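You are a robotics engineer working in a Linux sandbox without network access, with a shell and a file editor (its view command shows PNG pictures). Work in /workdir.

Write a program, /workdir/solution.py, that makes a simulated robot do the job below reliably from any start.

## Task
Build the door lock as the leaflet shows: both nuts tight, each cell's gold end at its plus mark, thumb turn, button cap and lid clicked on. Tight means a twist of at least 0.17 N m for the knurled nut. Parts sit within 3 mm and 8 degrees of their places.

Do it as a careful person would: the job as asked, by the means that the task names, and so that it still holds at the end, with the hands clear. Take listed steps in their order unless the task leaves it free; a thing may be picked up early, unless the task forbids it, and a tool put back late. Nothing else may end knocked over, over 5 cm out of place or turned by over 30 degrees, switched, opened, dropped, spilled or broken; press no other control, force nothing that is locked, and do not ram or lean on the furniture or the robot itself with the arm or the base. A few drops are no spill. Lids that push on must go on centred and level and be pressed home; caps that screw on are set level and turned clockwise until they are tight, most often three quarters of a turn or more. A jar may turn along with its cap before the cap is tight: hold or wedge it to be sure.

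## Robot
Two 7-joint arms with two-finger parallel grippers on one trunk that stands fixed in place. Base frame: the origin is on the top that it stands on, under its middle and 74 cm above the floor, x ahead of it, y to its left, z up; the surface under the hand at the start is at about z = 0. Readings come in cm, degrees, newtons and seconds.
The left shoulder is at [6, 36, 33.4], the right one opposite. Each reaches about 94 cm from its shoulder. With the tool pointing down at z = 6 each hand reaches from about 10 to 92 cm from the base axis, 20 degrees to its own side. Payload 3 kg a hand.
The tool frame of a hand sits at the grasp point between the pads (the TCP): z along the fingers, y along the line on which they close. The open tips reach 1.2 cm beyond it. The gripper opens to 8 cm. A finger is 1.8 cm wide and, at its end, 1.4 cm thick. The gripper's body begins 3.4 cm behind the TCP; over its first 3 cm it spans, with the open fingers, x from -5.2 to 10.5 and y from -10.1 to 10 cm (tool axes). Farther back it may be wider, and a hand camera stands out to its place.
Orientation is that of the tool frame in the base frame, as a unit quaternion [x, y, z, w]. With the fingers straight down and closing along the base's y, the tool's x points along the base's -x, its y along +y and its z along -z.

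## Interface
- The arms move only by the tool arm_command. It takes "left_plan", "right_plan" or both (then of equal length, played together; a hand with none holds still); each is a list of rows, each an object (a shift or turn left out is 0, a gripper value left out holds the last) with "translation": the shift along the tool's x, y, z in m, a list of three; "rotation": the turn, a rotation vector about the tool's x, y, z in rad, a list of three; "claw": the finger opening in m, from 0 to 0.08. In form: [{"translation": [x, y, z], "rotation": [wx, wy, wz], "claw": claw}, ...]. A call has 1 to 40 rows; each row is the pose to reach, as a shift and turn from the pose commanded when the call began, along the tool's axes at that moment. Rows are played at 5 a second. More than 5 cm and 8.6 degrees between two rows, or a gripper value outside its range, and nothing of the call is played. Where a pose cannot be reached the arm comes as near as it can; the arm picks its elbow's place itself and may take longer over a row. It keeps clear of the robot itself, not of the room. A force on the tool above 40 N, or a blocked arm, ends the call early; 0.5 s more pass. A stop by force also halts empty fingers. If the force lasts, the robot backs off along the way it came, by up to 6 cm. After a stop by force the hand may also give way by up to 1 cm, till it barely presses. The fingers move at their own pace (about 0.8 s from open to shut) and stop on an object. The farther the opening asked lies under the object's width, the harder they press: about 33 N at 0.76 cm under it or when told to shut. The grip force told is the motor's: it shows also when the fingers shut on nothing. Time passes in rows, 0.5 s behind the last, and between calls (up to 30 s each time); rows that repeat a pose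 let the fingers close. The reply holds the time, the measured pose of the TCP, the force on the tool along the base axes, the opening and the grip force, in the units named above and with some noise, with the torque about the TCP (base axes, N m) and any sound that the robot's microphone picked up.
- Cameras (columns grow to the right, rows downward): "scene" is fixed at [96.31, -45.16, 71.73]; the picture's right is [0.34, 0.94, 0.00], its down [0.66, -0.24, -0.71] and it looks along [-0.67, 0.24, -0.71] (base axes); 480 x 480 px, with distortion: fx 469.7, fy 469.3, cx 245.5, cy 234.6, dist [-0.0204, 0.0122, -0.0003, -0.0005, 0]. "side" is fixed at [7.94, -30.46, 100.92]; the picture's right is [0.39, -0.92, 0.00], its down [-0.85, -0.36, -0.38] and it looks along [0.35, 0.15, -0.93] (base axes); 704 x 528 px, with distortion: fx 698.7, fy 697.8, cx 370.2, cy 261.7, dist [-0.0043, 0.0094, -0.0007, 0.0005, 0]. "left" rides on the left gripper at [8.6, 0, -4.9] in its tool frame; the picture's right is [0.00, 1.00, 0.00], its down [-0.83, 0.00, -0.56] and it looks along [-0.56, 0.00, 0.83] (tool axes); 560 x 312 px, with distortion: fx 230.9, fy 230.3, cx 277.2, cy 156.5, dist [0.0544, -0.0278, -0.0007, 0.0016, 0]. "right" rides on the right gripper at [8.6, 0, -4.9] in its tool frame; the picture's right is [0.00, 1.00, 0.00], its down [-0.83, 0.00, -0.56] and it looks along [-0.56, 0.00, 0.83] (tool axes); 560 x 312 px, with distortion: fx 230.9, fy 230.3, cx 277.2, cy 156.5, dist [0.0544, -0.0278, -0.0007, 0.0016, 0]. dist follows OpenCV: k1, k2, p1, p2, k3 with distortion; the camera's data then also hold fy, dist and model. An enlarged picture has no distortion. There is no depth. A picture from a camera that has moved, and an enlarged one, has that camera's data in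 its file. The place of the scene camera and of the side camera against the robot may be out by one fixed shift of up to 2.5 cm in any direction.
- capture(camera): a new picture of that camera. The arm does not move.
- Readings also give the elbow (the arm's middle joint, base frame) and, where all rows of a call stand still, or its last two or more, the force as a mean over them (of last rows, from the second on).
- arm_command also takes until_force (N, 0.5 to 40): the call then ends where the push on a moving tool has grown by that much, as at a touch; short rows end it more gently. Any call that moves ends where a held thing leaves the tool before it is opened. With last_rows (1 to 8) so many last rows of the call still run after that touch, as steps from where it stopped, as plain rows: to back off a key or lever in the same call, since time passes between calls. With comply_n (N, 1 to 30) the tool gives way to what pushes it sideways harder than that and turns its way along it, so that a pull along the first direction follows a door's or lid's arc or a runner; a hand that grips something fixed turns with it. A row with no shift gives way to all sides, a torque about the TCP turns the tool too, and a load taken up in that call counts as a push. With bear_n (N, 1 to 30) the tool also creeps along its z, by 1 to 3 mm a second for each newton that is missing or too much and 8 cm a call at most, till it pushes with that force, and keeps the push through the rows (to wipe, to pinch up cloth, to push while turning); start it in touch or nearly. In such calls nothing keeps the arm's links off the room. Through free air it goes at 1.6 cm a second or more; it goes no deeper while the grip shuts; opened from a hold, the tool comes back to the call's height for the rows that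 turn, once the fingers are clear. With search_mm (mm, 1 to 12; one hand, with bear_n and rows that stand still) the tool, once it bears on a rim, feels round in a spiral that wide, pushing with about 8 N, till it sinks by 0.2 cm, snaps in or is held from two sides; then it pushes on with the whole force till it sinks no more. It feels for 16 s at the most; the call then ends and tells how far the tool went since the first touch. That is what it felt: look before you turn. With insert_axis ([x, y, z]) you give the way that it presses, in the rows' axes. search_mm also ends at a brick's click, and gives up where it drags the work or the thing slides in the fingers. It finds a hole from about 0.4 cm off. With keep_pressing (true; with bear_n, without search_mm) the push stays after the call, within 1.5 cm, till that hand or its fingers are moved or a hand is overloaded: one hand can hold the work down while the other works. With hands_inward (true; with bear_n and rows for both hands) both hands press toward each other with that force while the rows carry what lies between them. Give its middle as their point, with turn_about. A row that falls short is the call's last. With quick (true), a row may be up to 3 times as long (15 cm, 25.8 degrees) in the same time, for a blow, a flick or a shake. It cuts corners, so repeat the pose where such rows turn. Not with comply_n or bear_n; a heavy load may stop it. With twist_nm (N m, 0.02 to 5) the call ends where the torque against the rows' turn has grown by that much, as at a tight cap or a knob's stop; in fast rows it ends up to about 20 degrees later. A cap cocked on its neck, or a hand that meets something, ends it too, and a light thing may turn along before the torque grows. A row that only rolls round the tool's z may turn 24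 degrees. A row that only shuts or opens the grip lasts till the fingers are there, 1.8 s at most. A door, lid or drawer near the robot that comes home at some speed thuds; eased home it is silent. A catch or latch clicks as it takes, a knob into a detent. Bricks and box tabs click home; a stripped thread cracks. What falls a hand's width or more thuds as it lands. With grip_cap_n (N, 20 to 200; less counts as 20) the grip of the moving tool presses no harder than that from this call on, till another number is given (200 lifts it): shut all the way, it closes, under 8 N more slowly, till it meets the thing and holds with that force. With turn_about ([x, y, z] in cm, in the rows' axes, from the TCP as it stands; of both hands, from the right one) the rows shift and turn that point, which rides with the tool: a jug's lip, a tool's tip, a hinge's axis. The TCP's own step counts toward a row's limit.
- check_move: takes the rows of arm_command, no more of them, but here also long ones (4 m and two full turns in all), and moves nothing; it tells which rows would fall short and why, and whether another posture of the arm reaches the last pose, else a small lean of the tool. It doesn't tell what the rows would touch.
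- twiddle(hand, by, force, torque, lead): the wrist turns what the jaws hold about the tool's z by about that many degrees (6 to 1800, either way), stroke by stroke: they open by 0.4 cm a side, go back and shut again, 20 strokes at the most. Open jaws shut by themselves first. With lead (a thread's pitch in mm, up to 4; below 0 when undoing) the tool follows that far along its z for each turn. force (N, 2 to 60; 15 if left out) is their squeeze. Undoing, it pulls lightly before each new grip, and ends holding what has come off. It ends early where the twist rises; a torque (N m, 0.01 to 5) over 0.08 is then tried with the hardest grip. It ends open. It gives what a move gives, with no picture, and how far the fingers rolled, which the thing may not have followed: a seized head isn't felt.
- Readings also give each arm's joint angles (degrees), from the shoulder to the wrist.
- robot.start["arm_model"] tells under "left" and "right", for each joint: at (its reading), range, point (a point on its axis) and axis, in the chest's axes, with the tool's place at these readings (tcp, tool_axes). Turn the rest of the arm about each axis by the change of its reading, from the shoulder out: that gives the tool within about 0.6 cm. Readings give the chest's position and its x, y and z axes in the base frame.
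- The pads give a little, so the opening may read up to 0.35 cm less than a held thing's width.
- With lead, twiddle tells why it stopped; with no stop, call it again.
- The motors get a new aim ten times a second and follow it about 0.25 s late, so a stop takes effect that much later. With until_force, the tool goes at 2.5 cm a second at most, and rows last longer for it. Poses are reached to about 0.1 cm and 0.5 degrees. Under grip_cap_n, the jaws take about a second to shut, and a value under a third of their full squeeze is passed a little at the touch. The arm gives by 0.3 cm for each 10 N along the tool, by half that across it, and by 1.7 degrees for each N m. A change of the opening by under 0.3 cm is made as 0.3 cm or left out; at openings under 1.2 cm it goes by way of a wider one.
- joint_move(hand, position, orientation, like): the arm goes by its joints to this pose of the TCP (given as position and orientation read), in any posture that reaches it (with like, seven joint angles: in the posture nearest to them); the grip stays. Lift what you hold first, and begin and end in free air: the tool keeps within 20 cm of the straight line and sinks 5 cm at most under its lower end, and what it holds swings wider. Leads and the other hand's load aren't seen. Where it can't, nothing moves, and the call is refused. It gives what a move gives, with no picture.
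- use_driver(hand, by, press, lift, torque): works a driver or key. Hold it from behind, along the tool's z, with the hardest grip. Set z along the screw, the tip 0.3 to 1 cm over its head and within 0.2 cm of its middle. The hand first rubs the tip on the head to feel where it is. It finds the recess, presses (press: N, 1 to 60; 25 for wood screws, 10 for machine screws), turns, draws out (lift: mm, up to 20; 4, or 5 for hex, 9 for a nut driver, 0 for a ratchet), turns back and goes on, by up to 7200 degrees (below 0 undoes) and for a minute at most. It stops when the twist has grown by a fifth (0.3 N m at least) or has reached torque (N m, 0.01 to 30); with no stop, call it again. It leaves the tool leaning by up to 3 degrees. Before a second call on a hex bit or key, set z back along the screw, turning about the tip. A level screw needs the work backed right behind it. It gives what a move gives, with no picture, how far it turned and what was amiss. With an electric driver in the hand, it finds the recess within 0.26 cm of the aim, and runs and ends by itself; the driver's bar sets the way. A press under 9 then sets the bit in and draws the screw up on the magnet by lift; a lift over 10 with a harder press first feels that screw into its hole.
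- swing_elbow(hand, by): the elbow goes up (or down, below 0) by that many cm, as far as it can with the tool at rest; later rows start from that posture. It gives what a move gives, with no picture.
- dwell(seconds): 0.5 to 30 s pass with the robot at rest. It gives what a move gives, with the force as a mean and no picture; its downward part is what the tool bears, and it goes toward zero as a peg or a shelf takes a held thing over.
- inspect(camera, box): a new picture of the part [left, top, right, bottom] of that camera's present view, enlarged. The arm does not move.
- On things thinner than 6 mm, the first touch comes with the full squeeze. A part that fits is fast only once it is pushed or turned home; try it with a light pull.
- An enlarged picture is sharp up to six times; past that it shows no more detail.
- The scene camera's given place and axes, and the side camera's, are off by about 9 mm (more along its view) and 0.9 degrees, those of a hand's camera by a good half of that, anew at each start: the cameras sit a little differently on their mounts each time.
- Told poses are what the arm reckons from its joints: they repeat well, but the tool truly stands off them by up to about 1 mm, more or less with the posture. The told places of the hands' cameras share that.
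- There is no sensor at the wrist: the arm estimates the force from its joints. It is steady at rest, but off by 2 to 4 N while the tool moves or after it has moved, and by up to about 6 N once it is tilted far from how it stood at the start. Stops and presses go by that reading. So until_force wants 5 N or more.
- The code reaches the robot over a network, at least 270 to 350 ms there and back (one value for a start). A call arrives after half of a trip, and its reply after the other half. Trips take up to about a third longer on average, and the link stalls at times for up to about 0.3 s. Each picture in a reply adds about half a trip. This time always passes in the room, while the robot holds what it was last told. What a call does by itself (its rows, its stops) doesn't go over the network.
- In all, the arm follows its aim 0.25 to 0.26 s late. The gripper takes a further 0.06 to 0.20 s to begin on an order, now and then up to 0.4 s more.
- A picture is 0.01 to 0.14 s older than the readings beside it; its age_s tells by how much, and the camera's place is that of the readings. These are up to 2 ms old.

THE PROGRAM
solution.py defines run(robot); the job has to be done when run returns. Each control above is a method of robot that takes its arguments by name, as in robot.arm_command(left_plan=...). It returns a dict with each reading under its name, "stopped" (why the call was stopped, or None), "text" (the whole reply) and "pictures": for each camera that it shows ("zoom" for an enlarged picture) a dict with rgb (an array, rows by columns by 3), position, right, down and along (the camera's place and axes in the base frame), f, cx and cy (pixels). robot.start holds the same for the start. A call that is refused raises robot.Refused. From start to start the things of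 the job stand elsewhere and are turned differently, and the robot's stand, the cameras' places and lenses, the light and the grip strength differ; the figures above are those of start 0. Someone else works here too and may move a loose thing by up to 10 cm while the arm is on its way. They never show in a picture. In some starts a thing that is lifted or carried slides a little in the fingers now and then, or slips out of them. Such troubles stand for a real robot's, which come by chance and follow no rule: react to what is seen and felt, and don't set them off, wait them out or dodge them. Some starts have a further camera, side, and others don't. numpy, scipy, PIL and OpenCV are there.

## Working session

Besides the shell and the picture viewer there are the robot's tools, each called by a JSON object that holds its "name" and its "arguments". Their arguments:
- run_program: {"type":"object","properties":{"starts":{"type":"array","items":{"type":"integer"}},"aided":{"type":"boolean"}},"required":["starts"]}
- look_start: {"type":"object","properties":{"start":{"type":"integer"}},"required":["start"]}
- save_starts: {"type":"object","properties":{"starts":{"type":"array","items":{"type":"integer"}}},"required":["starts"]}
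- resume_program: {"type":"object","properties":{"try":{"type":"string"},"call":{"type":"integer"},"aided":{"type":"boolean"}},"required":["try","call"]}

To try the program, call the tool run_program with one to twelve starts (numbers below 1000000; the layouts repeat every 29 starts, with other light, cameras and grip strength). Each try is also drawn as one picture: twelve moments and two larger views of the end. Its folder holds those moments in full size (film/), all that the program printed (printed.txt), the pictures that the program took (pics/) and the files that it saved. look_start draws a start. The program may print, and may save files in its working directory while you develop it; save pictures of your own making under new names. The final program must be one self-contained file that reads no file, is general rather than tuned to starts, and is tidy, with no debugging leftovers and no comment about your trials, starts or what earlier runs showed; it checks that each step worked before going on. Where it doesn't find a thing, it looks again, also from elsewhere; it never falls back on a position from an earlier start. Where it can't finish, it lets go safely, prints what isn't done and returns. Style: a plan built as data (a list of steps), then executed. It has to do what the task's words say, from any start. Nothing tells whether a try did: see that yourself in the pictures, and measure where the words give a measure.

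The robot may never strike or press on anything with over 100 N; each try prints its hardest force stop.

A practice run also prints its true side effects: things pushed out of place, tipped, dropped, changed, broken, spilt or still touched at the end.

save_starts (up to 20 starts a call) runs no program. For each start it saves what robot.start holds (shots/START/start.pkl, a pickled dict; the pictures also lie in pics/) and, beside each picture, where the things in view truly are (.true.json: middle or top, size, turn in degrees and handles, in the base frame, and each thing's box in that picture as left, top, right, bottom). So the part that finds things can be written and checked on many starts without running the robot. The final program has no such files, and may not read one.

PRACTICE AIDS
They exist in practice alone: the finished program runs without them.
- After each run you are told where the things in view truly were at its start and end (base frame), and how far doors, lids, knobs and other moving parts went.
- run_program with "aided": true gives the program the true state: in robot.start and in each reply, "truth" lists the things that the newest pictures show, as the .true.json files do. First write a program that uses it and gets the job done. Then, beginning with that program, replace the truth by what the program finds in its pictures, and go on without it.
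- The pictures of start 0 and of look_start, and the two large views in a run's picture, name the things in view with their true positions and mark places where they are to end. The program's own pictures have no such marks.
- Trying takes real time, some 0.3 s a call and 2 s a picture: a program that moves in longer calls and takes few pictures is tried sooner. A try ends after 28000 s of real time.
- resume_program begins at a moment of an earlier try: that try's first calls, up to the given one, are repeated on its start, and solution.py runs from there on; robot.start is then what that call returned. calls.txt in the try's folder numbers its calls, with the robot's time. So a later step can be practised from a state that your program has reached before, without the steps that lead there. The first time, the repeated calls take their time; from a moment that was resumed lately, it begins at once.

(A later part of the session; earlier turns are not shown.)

```bash
cd /workdir && cat src/d_shapes.py
```

```text
# ---------------------------------------------------------------- the lock and its parts
# A part's frame lies on its underside. The base's frame lies on the table, x toward the bolt, y toward the leaflet.

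DECK = 1.6
SLOTS = (-9.0, -7.2, -5.4, -3.6)
STUDS = ((-0.7, 0.5), (9.3, 4.0))
SPINDLE, POST, RING, BOLT_PIN, CRADLE = (4.2, 1.0), (7.1, 1.7), (6.8, 4.25), (6.4, -2.4), (1.0, 3.2)
STEM = (-3.5, -3.6)
ALONG, ACROSS = (0, 180), (90, 270)


def underside(mark):
    return mark.moved(turn(x=180))


def blurred(solid):
    return Solid(solid.points, solid.colour, solid.facing, sharp=False)


def slab(x, y, z, colour, side=None):
    """A box whose top face shows as a face of its own."""
    return [block(x, y, z, colour if side is None else side), patch(x, y, z[1], colour)]


def peg(x, y, z, r, colour, bevel=0.0, side=None):
    return [rod(x, y, z, r, colour if side is None else side, bevel), disc(x, y, z[1], r - bevel, colour)]


def roller(axis, span, z, r, colour):
    """A cylinder that lies along x (axis 0) or y (axis 1) at height z."""
    return rod(0, 0, span, r, colour).moved(shift(z=z) @ (turn(x=-90) if axis else turn(y=90)))


def base_shape():
    solids = [block((-13.12, 13.61), (-7.37, 7.37), (0, 1.26), 'grey', 0.1)]
    solids += slab((-10.7, 10.72), (-5.91, 5.91), (1.26, DECK), 'steel', '')
    solids += [rod(x, y, (1.26, 1.31), 0.36, '') for x in (-12.19, 12.62) for y in (-6.4, 6.4)]
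    solids += [patch((-10.02, -2.55), (-2.55, 2.55), DECK, 'black')]
    solids += [block((x - 0.15, x + 0.15), (-2.55, 2.55), (DECK, 2.26), 'black') for x in np.arange(-9.9, -2, 1.8)]
    for side in (-1, 1):
        section = ((2.95, DECK), (2.95, 2.58), (2.55, DECK), (2.55, 2.32))
        solids.append(Solid([(x, side * y, z) for x in (-10.02, -2.55) for y, z in section], 'black'))
        solids.append(block((9.0, 9.94), sorted(BOLT_PIN[1] + side * np.array([1.05, 1.35])), (DECK, 2.16), ''))
        end = CRADLE[0] + side * np.array([1.75, 1.45, 0.8])
        solids.append(block(sorted(end[:2]), (1.95, 4.45), (DECK, 1.96), 'black'))
        solids += [block(sorted(end[1:]), y, (DECK, 1.96), 'black') for y in ((1.95, 2.25), (4.15, 4.45))]
        x = 1.3 + side * 1.9
        solids += [rod(x, -4.4, (DECK, 2.17), 0.4, 'gold'), rod(x, -4.4, (2.17, 2.87), 0.176, 'gold', 0.05)]
    solids += [rod(*RING, (DECK, 1.99), 1.05, 'black'), disc(*RING, 1.99, 0.75, '')]
    solids += [block((-0.3, 2.9), (-2.2, -1.7), (DECK, 2.15), 'black')]
    solids += peg(*BOLT_PIN, (DECK, 2.68), 0.3, '', 0.1)
    for at, collar, step, r, top in [(STUDS[0], 0.42, 4.63, 0.295, 5.88), (STUDS[1], 0.42, 4.63, 0.295, 5.88),
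                                     (SPINDLE, 0.6, 2.19, 0.295, 6.68), (POST, 0.5, 2.18, 0.245, 3.89)]:
        solids += [rod(*at, (DECK, step), collar, '')] + peg(*at, (step, top), r, '', 0.1)
    return solids


def plus_mark(slot, end):
    """Points on the gold plate that marks the plus end of a slot, if it is at this end."""
    return [(slot + x, y * end, DECK) for x in (-0.38, 0.38) for y in (1.28, 2.12)]


def gear_shape(root, hub, bore, colour):
    return ([blurred(rod(0, 0, (0, 0.55), root + 0.13, colour)), disc(0, 0, 0.6, root, colour)]
            + peg(0, 0, (0.6, 1.6), hub, colour) + [disc(0, 0, 1.6, bore, '')]
            + [underside(disc(0, 0, 0, root, colour)), underside(disc(0, 0, 0, bore, ''))])


def finger_marks(opening):
    """The sides of both fingers that face the camera, in the tool frame."""
    return [Solid([(0.87, side * (opening / 2 + y), z) for y in span for z in (-0.545, 1.115)], colour, (1, 0, 0))
            for side in (-1, 1) for span, colour in (((0.0, 0.936), 'black'), ((0.936, 1.433), 'white'))]


def hand_boxes(opening, closing_to=None):
    """Boxes (low and high corner, tool frame) round fingers, body and camera."""
    inner = (opening if closing_to is None else closing_to) / 2
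    boxes = [((-3.2, -10.3, -13), (3.2, 10.3, -3.4)), ((-5.3, -3, -13), (-3.2, 3, -5.2)),
             ((6.3, -2.3, -9), (11, 2.3, -3.6))]
    for x, thick, z in ((0.9, 1.44, (-0.55, TIP)), (1.07, 1.9, (-1.6, -0.55)), (1.07, 2.65, (-3.4, -1.6))):
        boxes += [((-x, inner, z[0]), (x, opening / 2 + thick, z[1])), ((-x, -opening / 2 - thick, z[0]), (x, -inner, z[1]))]
    return np.array(boxes, float)


def finger_solids(opening):
    return [block(*box.T, '') for box in hand_boxes(opening)[3:]]


@dataclass(eq=False)
class Grip:
    """Where the pads meet a part, how far the tips go past that, the width there, and the turns of the hand that suit.

    Not every grip leaves room for fitting the part.
    """
    centre: tuple
    depth: float
    width: float
    yaws: tuple = ALONG
    fits: bool = False


@dataclass(eq=False)
class Kind:
    """A kind of part. It is the same when turned by `period`, and has about the same colours when moved by `doubts`.

    `falls` are the turns in which it may come to rest after a fall. Each makes a Kind of its own: the same `part`,
    moved by `rest`.
    """
    name: str
    solids: list
    period: float = 360
    grips: tuple = ()
    doubts: tuple = (np.eye(4),)
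    falls: tuple = ()
    part: 'Kind' = None
    rest: np.ndarray = None

    def __post_init__(self):
        if self.part is None:
            self.part, self.rest = self, np.eye(4)

    @cached_property
    def lies(self):
        """The part upright and in each way that it may lie after a fall."""
        return [self, *map(self.fallen, self.falls)]

    def fallen(self, fall):
        rest = shift(*-apply(fall, self.middle)[:2], -apply(fall, self.points)[:, 2].min()) @ fall
        grips = []
        for grip in self.grips:
            ways = [(rest @ pose(yaw=yaw + more))[:3, 1] for yaw in grip.yaws for more in range(0, 360, max(self.period, 90))]
            yaws = {round(np.degrees(np.arctan2(-x, y))) % 360 for x, y, z in ways if abs(z) < 0.4}
            grips.append(Grip(apply(rest, grip.centre), grip.depth, grip.width, tuple(sorted(yaws))))
        period = self.period if fall is OVER else 360
        return Kind(self.name, placed(self.solids, rest), period, tuple(grip for grip in grips if grip.yaws),
                    tuple(turn(z=yaw) for yaw in range(0, period, 30)), part=self, rest=rest)

    @cached_property
    def points(self):
        return np.vstack([s.points for s in self.solids])

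    @cached_property
    def radius(self):
        return norm(self.points[:, :2]).max()

    @cached_property
    def height(self):
        return self.points[:, 2].max()

    @cached_property
    def middle(self):
        """About where the weight is."""
        return self.skin.mean(0)

    @cached_property
    def lift(self):
        """The height of the hand at which the part clears the lock."""
        return 11 + self.height + self.radius / 7

    @cached_property
    def skin(self):
        """Points all over the surface."""
        return np.vstack([s.skin(0.25 + self.radius / 40) for s in self.solids if s.facing is None])


ROUND = 15
EITHER_WAY = (np.eye(4), turn(z=180))
SIDE, OVER = turn(x=90), turn(x=180)
BASE = Kind('base', base_shape())
CELL = Kind('cell', [roller(1, (-2.5, 0.9), 0.7, 0.7, 'teal'), roller(1, (0.9, 2.36), 0.7, 0.7, 'gold'),
                     roller(1, (2.36, 2.5), 0.7, 0.22, '')],
            360, (Grip((0, 0, 0.85), 0.3, 5.0, fits=True), Grip((0, 0, 0.75), 0.25, 1.4, ACROSS),
                  *(Grip((0, y, 0.7), 0.48, 1.4, ACROSS) for y in (0, 1.4, -1.4))), EITHER_WAY, (SIDE,))
BUZZER = Kind('buzzer', [*peg(0, 0, (0, 1.3), 0.69, 'dark'), disc(0, 0, 1.3, 0.14, ''), underside(disc(0, 0, 0, 0.69, 'dark'))],
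              ROUND, (Grip((0, 0, 0.95), 0.35, 1.4, fits=True), *(Grip((0, 0, z), 0.55, 1.4) for z in (0.75, 0.4))),
              falls=(SIDE, OVER))
BOLT = Kind('bolt', slab((-3.17, 1.86), (-1, 1), (0, 1.2), 'steel')
            + [block((1.86, 3.2), (-0.98, 0.98), (0, 1.3), 'gold', 0.2), disc(-2.14, 0, 1.2, 0.38, ''),
               underside(disc(-2.14, 0, 0, 0.38, ''))],
            360, (Grip((-0.5, 0, 0.9), 0.3, 2.0, fits=True), Grip((0, 0, 0.75), 0.35, 6.4, ACROSS, True),
                  *(Grip((x, 0, 0.8), 0.4, 2.0) for x in (1.5, -2))), EITHER_WAY, (SIDE, turn(y=90), turn(y=-90)))
BOARD = Kind('board', slab((-2.49, 2.49), (-1.79, 1.79), (0, 0.17), 'board')
             + [block((-0.95, 0.95), (-0.9, 0.5), (0.17, 1.6), 'blue', 0.08),
                block((1.55, 2.24), (0.2, 1.4), (0.17, 0.67), 'white'),
                block((-2.15, -1.25), (0.35, 1.25), (0.17, 0.33), 'black')]
             + [mark for x in (-1.9, 1.9) for mark in (disc(x, -1.18, 0.17, 0.26, ''), underside(disc(x, 1.18, 0, 0.26, '')))],
             360, (Grip((0, -0.2, 1.1), 0.55, 1.4, fits=True), Grip((0, -0.2, 1.25), 0.4, 1.9, ACROSS),
                   Grip((0, 0, 0.1), 0.5, 3.6), Grip((0, 0, 0.1), 0.5, 5.0, ACROSS)),
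             falls=(OVER, turn(x=-145), turn(x=123)))
MOTOR = Kind('motor', [block((-1.4, 1.4), (-0.89, 0.89), (0, 1.7), 'steel', 0.28), patch((-1.19, -0.6), (-0.6, 0.6), 1.71, 'red'),
                       roller(0, (1.4, 2.0), 0.88, 0.15, ''), roller(0, (2.0, 3.63), 0.88, 0.36, 'white')],
             360, (Grip((0.1, 0, 1.05), 0.35, 1.8, fits=True), Grip((1.1, 0, 0.88), 0.55, 5.0, ACROSS),
                   Grip((0, 0, 0.85), 0.55, 1.8)), falls=(SIDE, turn(x=-90), OVER, turn(y=-90)))
LARGE_GEAR = Kind('large gear', gear_shape(1.65, 0.85, 0.34, 'white'),
                  ROUND, (Grip((0, 0, 1.25), 0.47, 1.7, fits=True), Grip((0, 0, 0.35), 0.5, 3.1)),
                  falls=(SIDE, turn(x=128), OVER))
SMALL_GEAR = Kind('small gear', gear_shape(1.07, 0.65, 0.29, 'orange'),
                  ROUND, (Grip((0, 0, 1.25), 0.43, 1.3, fits=True), Grip((0, 0, 0.35), 0.5, 2.1)), falls=(turn(x=112), OVER))
COVER = Kind('cover', slab((-6.29, 6.29), (-5.79, 5.79), (0, 3.4), 'steel', '')
             + peg(-0.1, 1, (3.4, 4.5), 2.1, 'steel', side='') + [disc(-0.1, 1, 4.5, 0.38, '')]
             + [disc(x - 4.3, y, 3.4, 0.4, '') for x, y in STUDS] + peg(*STEM, (3.4, 4.0), 0.4, '', 0.08),
             360, (Grip((-0.1, 1, 4.1), 0.52, 4.2, tuple(np.arange(22.5, 360, 45)), True),),
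             tuple(turn(z=yaw) for yaw in range(0, 360, 90)))
NUT = Kind('nut', [blurred(rod(0, 0, (0, 0.37), 0.72, 'gold')), rod(0, 0, (0.35, 1.34), 1.215, 'gold'),
                   disc(0, 0, 1.4, 1.19, 'gold'), disc(0, 0, 1.4, 0.317, ''),
                   underside(disc(0, 0, -0.33, 1.19, 'gold')), underside(disc(0, 0, 0, 0.317, ''))],
           ROUND, (Grip((0, 0, 0.95), 0.4, 2.4, fits=True), Grip((0, 0, 0.6), 0.55, 2.4)), falls=(SIDE, OVER))
CAP = Kind('button cap', peg(0, 0, (0, 1.2), 0.945, 'red', 0.1)
           + [underside(disc(0, 0, 0, 0.945, 'red')), underside(disc(0, 0, 0, 0.44, ''))],
           ROUND, (Grip((0, 0, 0.8), 0.4, 1.9, fits=True), Grip((0, 0, 0.35), 0.55, 1.9)), falls=(turn(x=84), OVER))
TURN = Kind('thumb turn', [rod(0, 0, (0, 0.7), 1.49, 'black'), block((-1.69, 1.69), (-0.445, 0.445), (0.67, 2.2), 'black', 0.28),
                           underside(disc(0, 0, 0, 0.36, ''))],
            180, (Grip((0, 0, 1.55), 0.6, 0.9, fits=True), Grip((0, 0, 1.45), 0.45, 3.4, ACROSS), Grip((0, 0, 0.4), 0.5, 2.9)),
            tuple(turn(z=a) for a in range(0, 180, 20)), (turn(x=122), turn(y=77), OVER))
LID = Kind('lid', [block((-4.1, 4.1), (-3.3, 3.3), (-0.1, 2.2), 'black', 0.22),
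                   block((-1.77, 1.77), (-0.6, 0.6), (1.95, 3.2), 'grey', 0.28)],
           180, (Grip((0, 0, 2.8), 0.42, 1.2, fits=True), Grip((0, 0, 2.8), 0.42, 3.4, ACROSS), Grip((0, 0, 1.2), 0.5, 6.6)),
           falls=(SIDE, turn(y=90), turn(x=160), OVER))
RACK = Kind('rack', [block((-7.4, 7.4), (-1.49, 1.49), (0, 0.5), 'wood', 0.05)]
            + [block((x + side - 0.125, x + side + 0.125), (-1.49, 1.49), (0.5, 0.9), 'wood')
               for x in (-5.7, -1.9, 1.9, 5.7) for side in (-0.87, 0.87)],
            180, (), tuple(shift(x) for x in np.linspace(-3.8, 3.8, 9)))
LEAFLET = Kind('leaflet', placed([patch((-21, 21), (0, 30.2), 0, ''), patch((-21, 21), (0, 9), 0.01, 'paper', False)],
                                 turn(x=61.5)))
LEAFLET_STAND = Solid([(x, y, z) for x in (-21, 21) for y, z in ((0, 0), (14.4, 26.6), (20, 26.6), (20, 0))], '')
BEHIND_BASE = Solid([(x, y, z) for x in (-30, 30) for y, z in ((22, 0), (34, 28), (42, 28), (42, 0))], '')
PARTS = {CELL: 4, BUZZER: 1, BOLT: 1, BOARD: 1, MOTOR: 1, LARGE_GEAR: 1, SMALL_GEAR: 1, COVER: 1, NUT: 2, CAP: 1, TURN: 1, LID: 1}
```

```bash
cd /workdir && cat src/e_vision.py src/f_bench.py
```

```text
# ---------------------------------------------------------------- finding things by their colours
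# A colour is a range of brightness, red and blue (logs, against green), all taken against the table top's colour.
# The table top itself is greener in shadow and paler where it shines.

COLOURS = {
    'black': ((-9, -1.05), (-0.35, 0.3), (-0.3, 0.3)),
    'dark': ((-9, -0.3), (-0.35, 0.3), (-0.3, 0.3)),
    'grey': ((-0.9, 0.3), (0.0, 0.2), (0.1, 0.3)),
    'steel': ((-0.85, 0.9), (0.02, 0.22), (0.03, 0.26)),
    'white': ((-0.15, 0.9), (0.08, 0.24), (-0.02, 0.18)),
    'paper': ((-0.9, 0.9), (0.08, 0.26), (-0.05, 0.18)),
    'gold': ((-1.7, 0.8), (0.12, 0.48), (-1.6, -0.14)),
    'wood': ((-0.9, 0.5), (0.24, 0.55), (-0.5, -0.12)),
    'orange': ((-1.9, 0.5), (0.5, 1.5), (-2.2, -0.35)),
    'red': ((-1.4, 0.3), (0.5, 1.9), (-0.25, 0.2)),
    'teal': ((-1.4, 0.2), (-1.4, -0.3), (0.05, 0.35)),
    'blue': ((-1.8, 0.2), (-1.3, -0.1), (0.45, 1.2)),
    'board': ((-2.3, -0.15), (-1.7, -0.12), (-0.8, 0.0)),
}
TABLE_PALENESS = ((-1.5, -0.8, -0.3, 0, 0.35), (-0.1, -0.065, -0.035, 0, 0.07))


def shade(picture, colour):
    """How well each pixel has this colour, from 0 to 1."""
    if not picture.shades:
        logs = np.log(cv2.GaussianBlur(picture.rgb.astype(np.float32), (0, 0), 0.6) + 4)
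        few = logs[::3, ::3].reshape(-1, 3)
        green = few[:, 1] - (few[:, 0] + few[:, 2]) / 2
        top = few[(green > 0.07) & (green < 0.3) & (few[:, 1] > 4.2)]
        logs -= np.median(top, axis=0) if len(top) > 0.03 * len(few) else np.log([150, 172, 152])
        light, red, blue = logs.mean(2), logs[..., 0] - logs[..., 1], logs[..., 2] - logs[..., 1]
        glare = picture.shades['glare'] = ((picture.rgb[..., 0].astype(np.float32) - 228) / 12).clip(0, 1)
        picture.shades['tones'] = light, red, blue
        dark = np.clip(-light, 0, 1.5)
        pale = (red + blue) / 2 - np.interp(light, *TABLE_PALENESS)
        picture.shades['table'] = np.min([(0.07 - pale) / 0.03, (pale + 0.09 + 0.08 * dark) / 0.04, (light + 1.4) / 0.4,
                                          (0.12 + 0.06 * dark - np.abs(red - blue + 0.015)) / 0.04, (0.48 - light) / 0.1,
                                          1 - glare], axis=0).clip(0, 1)
    if colour not in picture.shades:
        tones, table = picture.shades['tones'], picture.shades['table']
        beyond = [np.maximum(lo - value, value - hi) / soft
                  for value, (lo, hi), soft in zip(tones, COLOURS[colour], (0.3, 0.06, 0.06))]
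        own = (1 - np.max(beyond, axis=0)).clip(0, 1)
        if colour == 'black':
            own = np.maximum(own, 0.65 * shade(picture, 'dark'))
        else:
            own = np.maximum(own, 0.25) * (1 - 0.9 * table)
        if colour in ('gold', 'steel', 'white'):
            warm = colour == 'gold' and tones[1] - tones[2] > 0.14
            own = np.maximum(own, picture.shades['glare'] * (0.6 + 0.25 * warm))
        picture.shades[colour] = own
    return picture.shades[colour]


@cache
def probes(kind):
    """Points by colour on what shows of a kind from above, places that ring it, and the points of its rim next to them."""
    cell = kind.radius / 50
    corner = kind.points.min(0)[:2] - 22 * cell
    size = ((np.ptp(kind.points, axis=0)[1::-1]) / cell).astype(int) + 45
    grid = np.stack(np.meshgrid(*map(np.arange, size[::-1])), -1) * cell + corner
    which, top = np.zeros(size, np.uint8), np.zeros(size)
    for k, solid in enumerate(kind.solids):
        up = solid.planes if solid.facing is None else np.array([np.r_[solid.facing, -solid.facing @ solid.points[0]]])
        up = up[up[:, 2] > 0.05]
        rim = cv2.convexHull(((solid.points[:, :2] - corner) / cell * 16).astype(np.int32))
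        height = np.min(-(grid @ up[:, :2].T + up[:, 3]) / up[:, 2], axis=-1, initial=99)
        shows = (cv2.fillConvexPoly(0 * which, rim, 1, shift=4) > 0) & (height > top - 0.02) & (height < 99)
        which[shows], top[shows] = k + 1, height[shows]
    surface = np.dstack([grid, top])

    def spread(mask, count):
        cells = np.argwhere(mask)
        chosen, gap = [0], norm(cells - cells[0])
        while len(chosen) < min(count, len(cells)):
            chosen.append(gap.argmax())
            gap = np.minimum(gap, norm(cells - cells[chosen[-1]]))
        return tuple(cells[chosen].T)

    inner = {}
    for colour in sorted({s.colour for s in kind.solids} - {''}):
        mask = np.isin(which, [k + 1 for k, s in enumerate(kind.solids) if s.colour == colour])
        depth = ndimage.distance_transform_edt(mask) * cell
        if depth.max() > 0.15:
            count = int(np.clip(np.sqrt(mask.sum()) / 2.5, 4, 30))
            inner[colour] = surface[spread(depth >= min(0.15 + kind.radius / 30, 0.6 * depth.max()), count)]
    away, nearest = ndimage.distance_transform_edt(which == 0, return_indices=True)
    ring = spread(np.abs(away - min(0.25 / cell + 2, 20)) < 1, 24)
    return inner, grid[ring], surface[tuple(nearest)][ring]


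def match(picture, kind, places, z=0.0):
    """How well the picture shows this kind standing at each place (x, y, yaw), from 0 to 1."""
    view = inv(picture.at).astype(np.float32)
    c, s = (f(np.radians(places[:, 2:])).astype(np.float32) for f in (np.cos, np.sin))
    x, y = places[:, :1].astype(np.float32), places[:, 1:2].astype(np.float32)

    def turned(p):
        p = p.astype(np.float32)
        return c * p[:, 0] - s * p[:, 1], s * p[:, 0] + c * p[:, 1]

    def seen(image, p, height):
        dx, dy = turned(p)
        world = np.stack([x + dx, y + dy, 0 * dx + z + height], -1, dtype=np.float32)
        uv = picture.pixels(world @ view[:3, :3].T + view[:3, 3]).astype(np.float32)
        return np.vstack([cv2.remap(image, part, None, cv2.INTER_LINEAR)
                          for part in np.array_split(uv, 1 + len(uv) // 30000)]).mean(1)

    inner, ring, rim = probes(kind)
    fresh = 1 - 0.6 * picture.known * (z < 1 and kind is not CELL)
    shares = [seen(shade(picture, colour) * fresh, p, p[:, 2]) for colour, p in inner.items()]
    weights = np.sqrt([len(p) for p in inner.values()])
    inside = np.exp(np.average(np.log(np.array(shares) * 0.9 + 0.1), axis=0, weights=weights))
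    if z > 1:
        return inside
    dx, dy = turned(ring - rim[:, :2])
    behind = dx * (picture.at[0, 3] - x) + dy * (picture.at[1, 3] - y) < 0
    around = seen(np.maximum(shade(picture, 'table'), 0.9 * picture.known), ring, rim[:, 2] * behind)
    return inside * (0.15 + 0.85 * around ** 2)


def spot(picture, kind, middle, reach, count=1, yaws=None, z=0.0, usable=None):
    """The best matches (score, pose) of a kind that stands at height z within reach of a point."""
    step = max(0.25, kind.radius / 9)
    line = np.arange(-reach, reach + step / 2, step)
    grid = np.stack(np.meshgrid(line, line), -1).reshape(-1, 2) + np.asarray(middle)[:2]
    inner = probes(kind)[0]
    colour = min(inner, key=lambda name: (name in ('white', 'steel', 'grey', 'paper', 'gold'), -len(inner[name])))
    key = inner[colour][norm(inner[colour] - inner[colour].mean(0)).argmin()]
    local = apply(inv(picture.at), np.c_[grid, np.full(len(grid), z + key[2])])
    uv = picture.pixels(local)
    ahead = picture.inside(uv) & (local[:, 2] > 3)
    seeds = grid[ahead][shade(picture, colour)[tuple(np.rint(uv[ahead, ::-1]).astype(int).T)] > 0.55]
    if usable:
        seeds = seeds[usable(np.c_[seeds, np.full(len(seeds), z + key[2])])]
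    seeds = seeds[::1 + len(seeds) // 2500]
    places = np.vstack([np.c_[seeds - pose(yaw=yaw)[:2, :2] @ key[:2], np.full(len(seeds), yaw)]
                        for yaw in (np.arange(0, kind.period, ROUND) if yaws is None else yaws)])
    found = []
    scores = match(picture, kind, places, z) if len(places) else np.zeros(0)
    while len(found) < count + 1 and len(scores) and scores.max() > 0.2:
        best = places[scores.argmax()]
        scores[norm(places[:, :2] - best[:2]) < min(kind.radius, 1.2 + kind.radius / 4)] = 0
        for scale in (1, 0.5, 0.25):
            near = best + scale * np.array(list(itertools.product(
                step * np.arange(-2, 3) / 2, step * np.arange(-2, 3) / 2, [0] if kind.period == ROUND else [-8, -4, 0, 4, 8])))
            value = match(picture, kind, near, z)
            best = np.average(near, axis=0, weights=np.exp((value - value.max()) / 0.01))
        found.append((float(value.max()), pose((*best[:2], z), best[2])))
    return sorted(found, key=lambda item: -item[0])


# ---------------------------------------------------------------- fitting a shape to the edges in pictures

def outline(picture, solids, T, hiding):
    """Points on the edges that should show, and the edges' normals in the picture."""
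    view = inv(picture.at) @ T
    eye = inv(view)[:3, 3]
    points, normals = [np.zeros((0, 3))], [np.zeros((0, 2))]
    for solid in solids:
        local = apply(view, solid.points)
        toward = eye - solid.points[0]
        if not solid.sharp or local[:, 2].min() < 0.5 or solid.facing is not None and toward @ solid.facing < 0.15 * norm(toward):
            continue
        flat = local[:, :2] / local[:, 2:] * picture.focal
        first = cv2.convexHull(flat.astype(np.float32), returnPoints=False)[:, 0]
        second = np.roll(first, -1)
        run = flat[second] - flat[first]
        ends = np.r_[0, np.cumsum(norm(run))]
        at = np.arange(2, ends[-1], max(4, ends[-1] / 250))
        side = np.searchsorted(ends, at) - 1
        share = ((at - ends[side]) / norm(run[side]))[:, None]
        points.append(solid.points[first[side]] * (1 - share) + solid.points[second[side]] * share)
        normals.append(run[side, ::-1] * [1, -1] / norm(run[side])[:, None])
    points, normals = np.vstack(points), np.vstack(normals)
    local = apply(view, points)
    keep = picture.inside(picture.pixels(local), 4) & (norm(local[:, :2]) < 1.5 * local[:, 2])
    keep[keep] = ~blocked(eye, points[keep], solids)
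    keep[keep] = ~blocked(picture.at[:3, 3], apply(T, points[keep]), hiding)
    return points[keep], normals[keep]


def nearest_edges(picture, uv, normals, reach):
    """The offsets along the normals of the best edges within `reach` pixels, and their contrast."""
    pitch = max(0.5, reach.max() / 30)
    lag = max(1, round(1 / pitch))
    steps = np.arange(-int(reach.max() / pitch) - lag - 1, int(reach.max() / pitch) + lag + 2) * pitch
    along = normals[:, ::-1] * [-1, 1]
    profile = sum(sample(picture.light, (uv + k * along)[:, None] + steps[:, None] * normals[:, None]) for k in (-1, 0, 1)) / 3
    rise, contrast = (norm(p[:, 2 * lag:] - p[:, :-2 * lag]) for p in (profile, tone(profile)))
    steps = steps[lag:-lag]
    peaks = contrast[:, 1:-1] * (rise[:, 1:-1] >= rise[:, :-2]) * (rise[:, 1:-1] > rise[:, 2:])
    peaks *= np.abs(steps[1:-1]) <= reach[:, None]
    best = np.argmax(np.sqrt(peaks) * np.exp(-(steps[1:-1] / reach[:, None]) ** 2), axis=1)
    rows = np.arange(len(uv))
    before, top, after = (rise[rows, best + k] for k in range(3))
    between_steps = (0.5 * (before - after) / np.minimum(before - 2 * top + after, -1e-9)).clip(-0.5, 0.5)
    return steps[best + 1] + pitch * between_steps, peaks[rows, best]


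def fit(views, solids, guess, spread, reach=0.3, start=None):
    """The pose that lays a shape on the edges of the views (picture, solids in the way), and the share of edges found.

    `spread` tells how far the pose may be off the guess, along and about the shape's axes.
    """
    T = guess if start is None else start
    trust = 1 / np.square(np.array(spread, float))
    found = 0.0
    for span in np.geomspace(reach, 0.06, 3 + int(np.log2(reach / 0.06) * 1.5)):
        slopes, misses, weights, scales, hits = [], [], [], [], []
        for picture, hiding in views:
            points, normals = outline(picture, solids, T, hiding)
            if len(points) < 8:
                continue
            view = inv(picture.at) @ T
            local = apply(view, points)
            uv, size = picture.pixels(local), local[:, 2] / picture.focal[0]
            offset, contrast = nearest_edges(picture, uv, normals, np.maximum(span / size, 1.6))
            moves = [picture.pixels(apply(view @ twist(v), points)) - uv for v in 1e-3 * np.eye(6)]
            slopes.append(np.array([(m * normals).sum(1) * size / 1e-3 for m in moves]).T)
            misses.append(offset * size)
            scales.append(np.maximum(span / 3.5, 0.6 * size))
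            hits.append(contrast > 0.6)
            weights.append(hits[-1] * np.minimum(contrast / 2, 1) * min(1, 150 / len(points)) / (0.03 ** 2 + size ** 2 / 2))
        if not slopes:
            return T, 0.0
        J, miss, weight, scale, hit = (np.concatenate(a) for a in (slopes, misses, weights, scales, hits))
        step, off = np.zeros(6), untwist(inv(guess) @ T)
        for ease in (3, 2, 1.5, 1, 1, 1):
            w = weight / (1 + ((miss - J @ step) / (ease * scale)) ** 2) ** 2
            step = np.linalg.solve(J.T @ (J * w[:, None]) + np.diag(trust), J.T @ (w * miss) - trust * off)
        T = T @ twist(step)
        found = float(np.mean(hit & (np.abs(miss - J @ step) < scale + 0.02)))
    return T, found


def likeness(picture, kind, at):
    """How well the colours show this kind at about this pose."""
    near = np.array([*at[:2, 3], yaw_of(at)]) + 0.15 * np.array(list(itertools.product((-1, 0, 1), (-1, 0, 1), [0])))
    return match(picture, kind, near, at[2, 3]).max()


def identify(view, kinds, guess):
    """Which of the kinds the view shows at about the guess, and its level pose; None if it shows none of them.

    The one that accounts for the most edges wins; the first kind, whose pose the guess is, has a start.
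    """
    picture, found = view[0], []
    for kind in kinds:
        slack = 0.05 if kind.part is kind else 4
        tries = [(0, 0, guess)]
        for start in [guess] * (kind is kinds[0]) + [at for _, at in spot(picture, kind, guess[:3, 3], 1.5, z=guess[2, 3])]:
            for doubt in kind.doubts:
                at, edges = fit([view], kind.solids, start @ doubt, (0.8, 0.8, 0.03 + slack / 40, slack, slack, 8), 0.5)
                tries.append((edges * (likeness(picture, kind, at) + 0.2), edges, at))
            if max(item[0] for item in tries) > 0.75:
                break
        score, edges, at = max(tries, key=lambda item: item[0])
        LAST.append((kind, edges, score, at, len(outline(picture, kind.solids, at, view[1])[0])))
        if edges > 0.8 or score > (0.6 if kind.part in (BUZZER, TURN) else 0.38) and edges > (0.55 if kind.radius < 3 else 0.4):
            weight = len(outline(picture, kind.solids, at, view[1])[0]) * (edges - 0.5 + 0.07 * (kind is kinds[0])) * score / edges
            yaw = yaw_of(guess) + wrap(yaw_of(at) - yaw_of(guess), kind.period)
            found.append((weight, kind, pose((*at[:2, 3], guess[2, 3]), yaw)))
    return max(found, key=lambda item: item[0])[1:] if found else None


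LAST = []


# ---------------------------------------------------------------- how a hand's camera sits on its mount

def mount_by_fingers(picture, opening, mount=None):
    """The camera's offset from its told pose that lays the fingers on their edges in the picture."""
    tool, marks = picture.tool, finger_marks(opening)
    if mount is None:
        offsets = np.stack(np.mgrid[-1.6:1.6:33j, -1.6:1.6:33j, -2.6:2.6:27j], -1).reshape(-1, 1, 3)
        picture.at, tones = tool @ MOUNT, tone(picture.light)
        points, normals = (a[::3] for a in outline(picture, marks, tool, []))
        uv = picture.pixels(apply(inv(MOUNT), points) - offsets)
        rise = norm(sample(tones, uv + 1.5 * normals) - sample(tones, uv - 1.5 * normals))
        pads, backs = (picture.pixels(apply(inv(MOUNT), np.vstack([(m.points + m.points.mean(0)) / 2 for m in marks[k::2]]))
                                      - offsets) for k in (0, 1))
        contrast = sample(tones[..., 1], backs).min(1) - sample(tones[..., 1], pads).max(1)
        mount = shift(*offsets[(np.minimum(rise, 4).mean(1) + np.minimum(contrast, 2) / 2).argmax(), 0])
    picture.at = tool @ MOUNT @ mount
    seen, found = fit([(picture, [])], marks, tool, (1, 1, 1, 0.01, 0.01, 2), 0.15)
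    return inv(MOUNT) @ inv(seen) @ picture.at, found


def mount_by_base(picture, base):
    """The camera's offset with its tilt and height set right, given the pose in which it sees the base."""
    fingers = shift(*apply(picture.tool, [0.9, 0, 0.3]))
    level = pose(yaw=yaw_of(base)) @ inv(base)
    level[:3, 3] = 0
    right = fingers @ level @ inv(fingers)
    sight = (fingers - picture.at)[:3, 3]
    return inv(picture.tool @ MOUNT) @ shift(*-sight / sight[2] * (right @ base)[2, 3]) @ right @ picture.at


# ---------------------------------------------------------------- what lies where

@dataclass(eq=False)
class Thing:
    """A thing at its level pose. One that has `strayed` from where it first lay may lie in any way."""
    kind: Kind
    at: np.ndarray
    fitted: bool = False
    strayed: bool = False

    @property
    def fallen(self):
        return self.kind is not self.kind.part

    @property
    def solids(self):
        return placed(self.kind.solids, self.at)

    @property
    def points(self):
        return apply(self.at, self.kind.points)

    @property
    def xy(self):
        return self.at[:2, 3]

    def surround(self, margin):
        """Points that enclose all that the thing may take up, and a margin."""
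        points = np.vstack([apply(self.at @ doubt, self.kind.points) for doubt in self.kind.doubts])
        return (points[:, None] + circle(0, 0, 0, margin, 4)).reshape(-1, 3)


class Bench:
    """The things on the table, as last seen, and the places from which things have gone."""

    def __init__(self):
        self.things, self.gaps = [], []

    def forget(self, thing):
        self.things.remove(thing)
        self.gaps.append(thing.xy)

    def first(self, kind):
        return next((t for t in self.things if t.kind is kind), None)

    def loose(self, kind):
        return [t for t in self.things if t.kind.part is kind and not t.fitted]

    def lacks(self, kind):
        return PARTS.get(kind, 1) - sum(t.kind.part is kind for t in self.things)

    def has_room(self, thing):
        """Whether a thing could lie there without being inside another; a cell may lie on the rack."""
        top = apply(thing.at, np.vstack(list(probes(thing.kind)[0].values()))) * [1, 1, 0]
        others = [t for t in self.near(thing.xy, thing.kind.radius, [thing]) if {t.kind, thing.kind} != {CELL, RACK}]
        return not others or blocked(np.array([*thing.xy, 999]), top, [s for t in others for s in t.solids]).mean() < 0.2

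    def ground(self, thing):
        """The height at which a loose thing lies: on the table, or a cell on the rack."""
        rack = self.first(RACK)
        on_rack = rack and thing.kind is CELL and np.all(np.abs(apply(inv(rack.at), thing.at[:3, 3])[:2]) < (7.4, 1.2))
        return 0.5 if on_rack else 0.0

    def near(self, xy, reach, without=()):
        return [t for t in self.things if t not in without and norm(t.xy - xy[:2]) < reach + t.kind.radius]

    def solids(self, xy, reach, without=()):
        return [s for t in self.near(xy, reach, without) for s in t.solids]

    def skin(self, xy, reach, without=()):
        return np.vstack([np.zeros((0, 3))] + [apply(t.at, t.kind.skin) for t in self.near(xy, reach, without)
                                               if t.kind is not LEAFLET])
```

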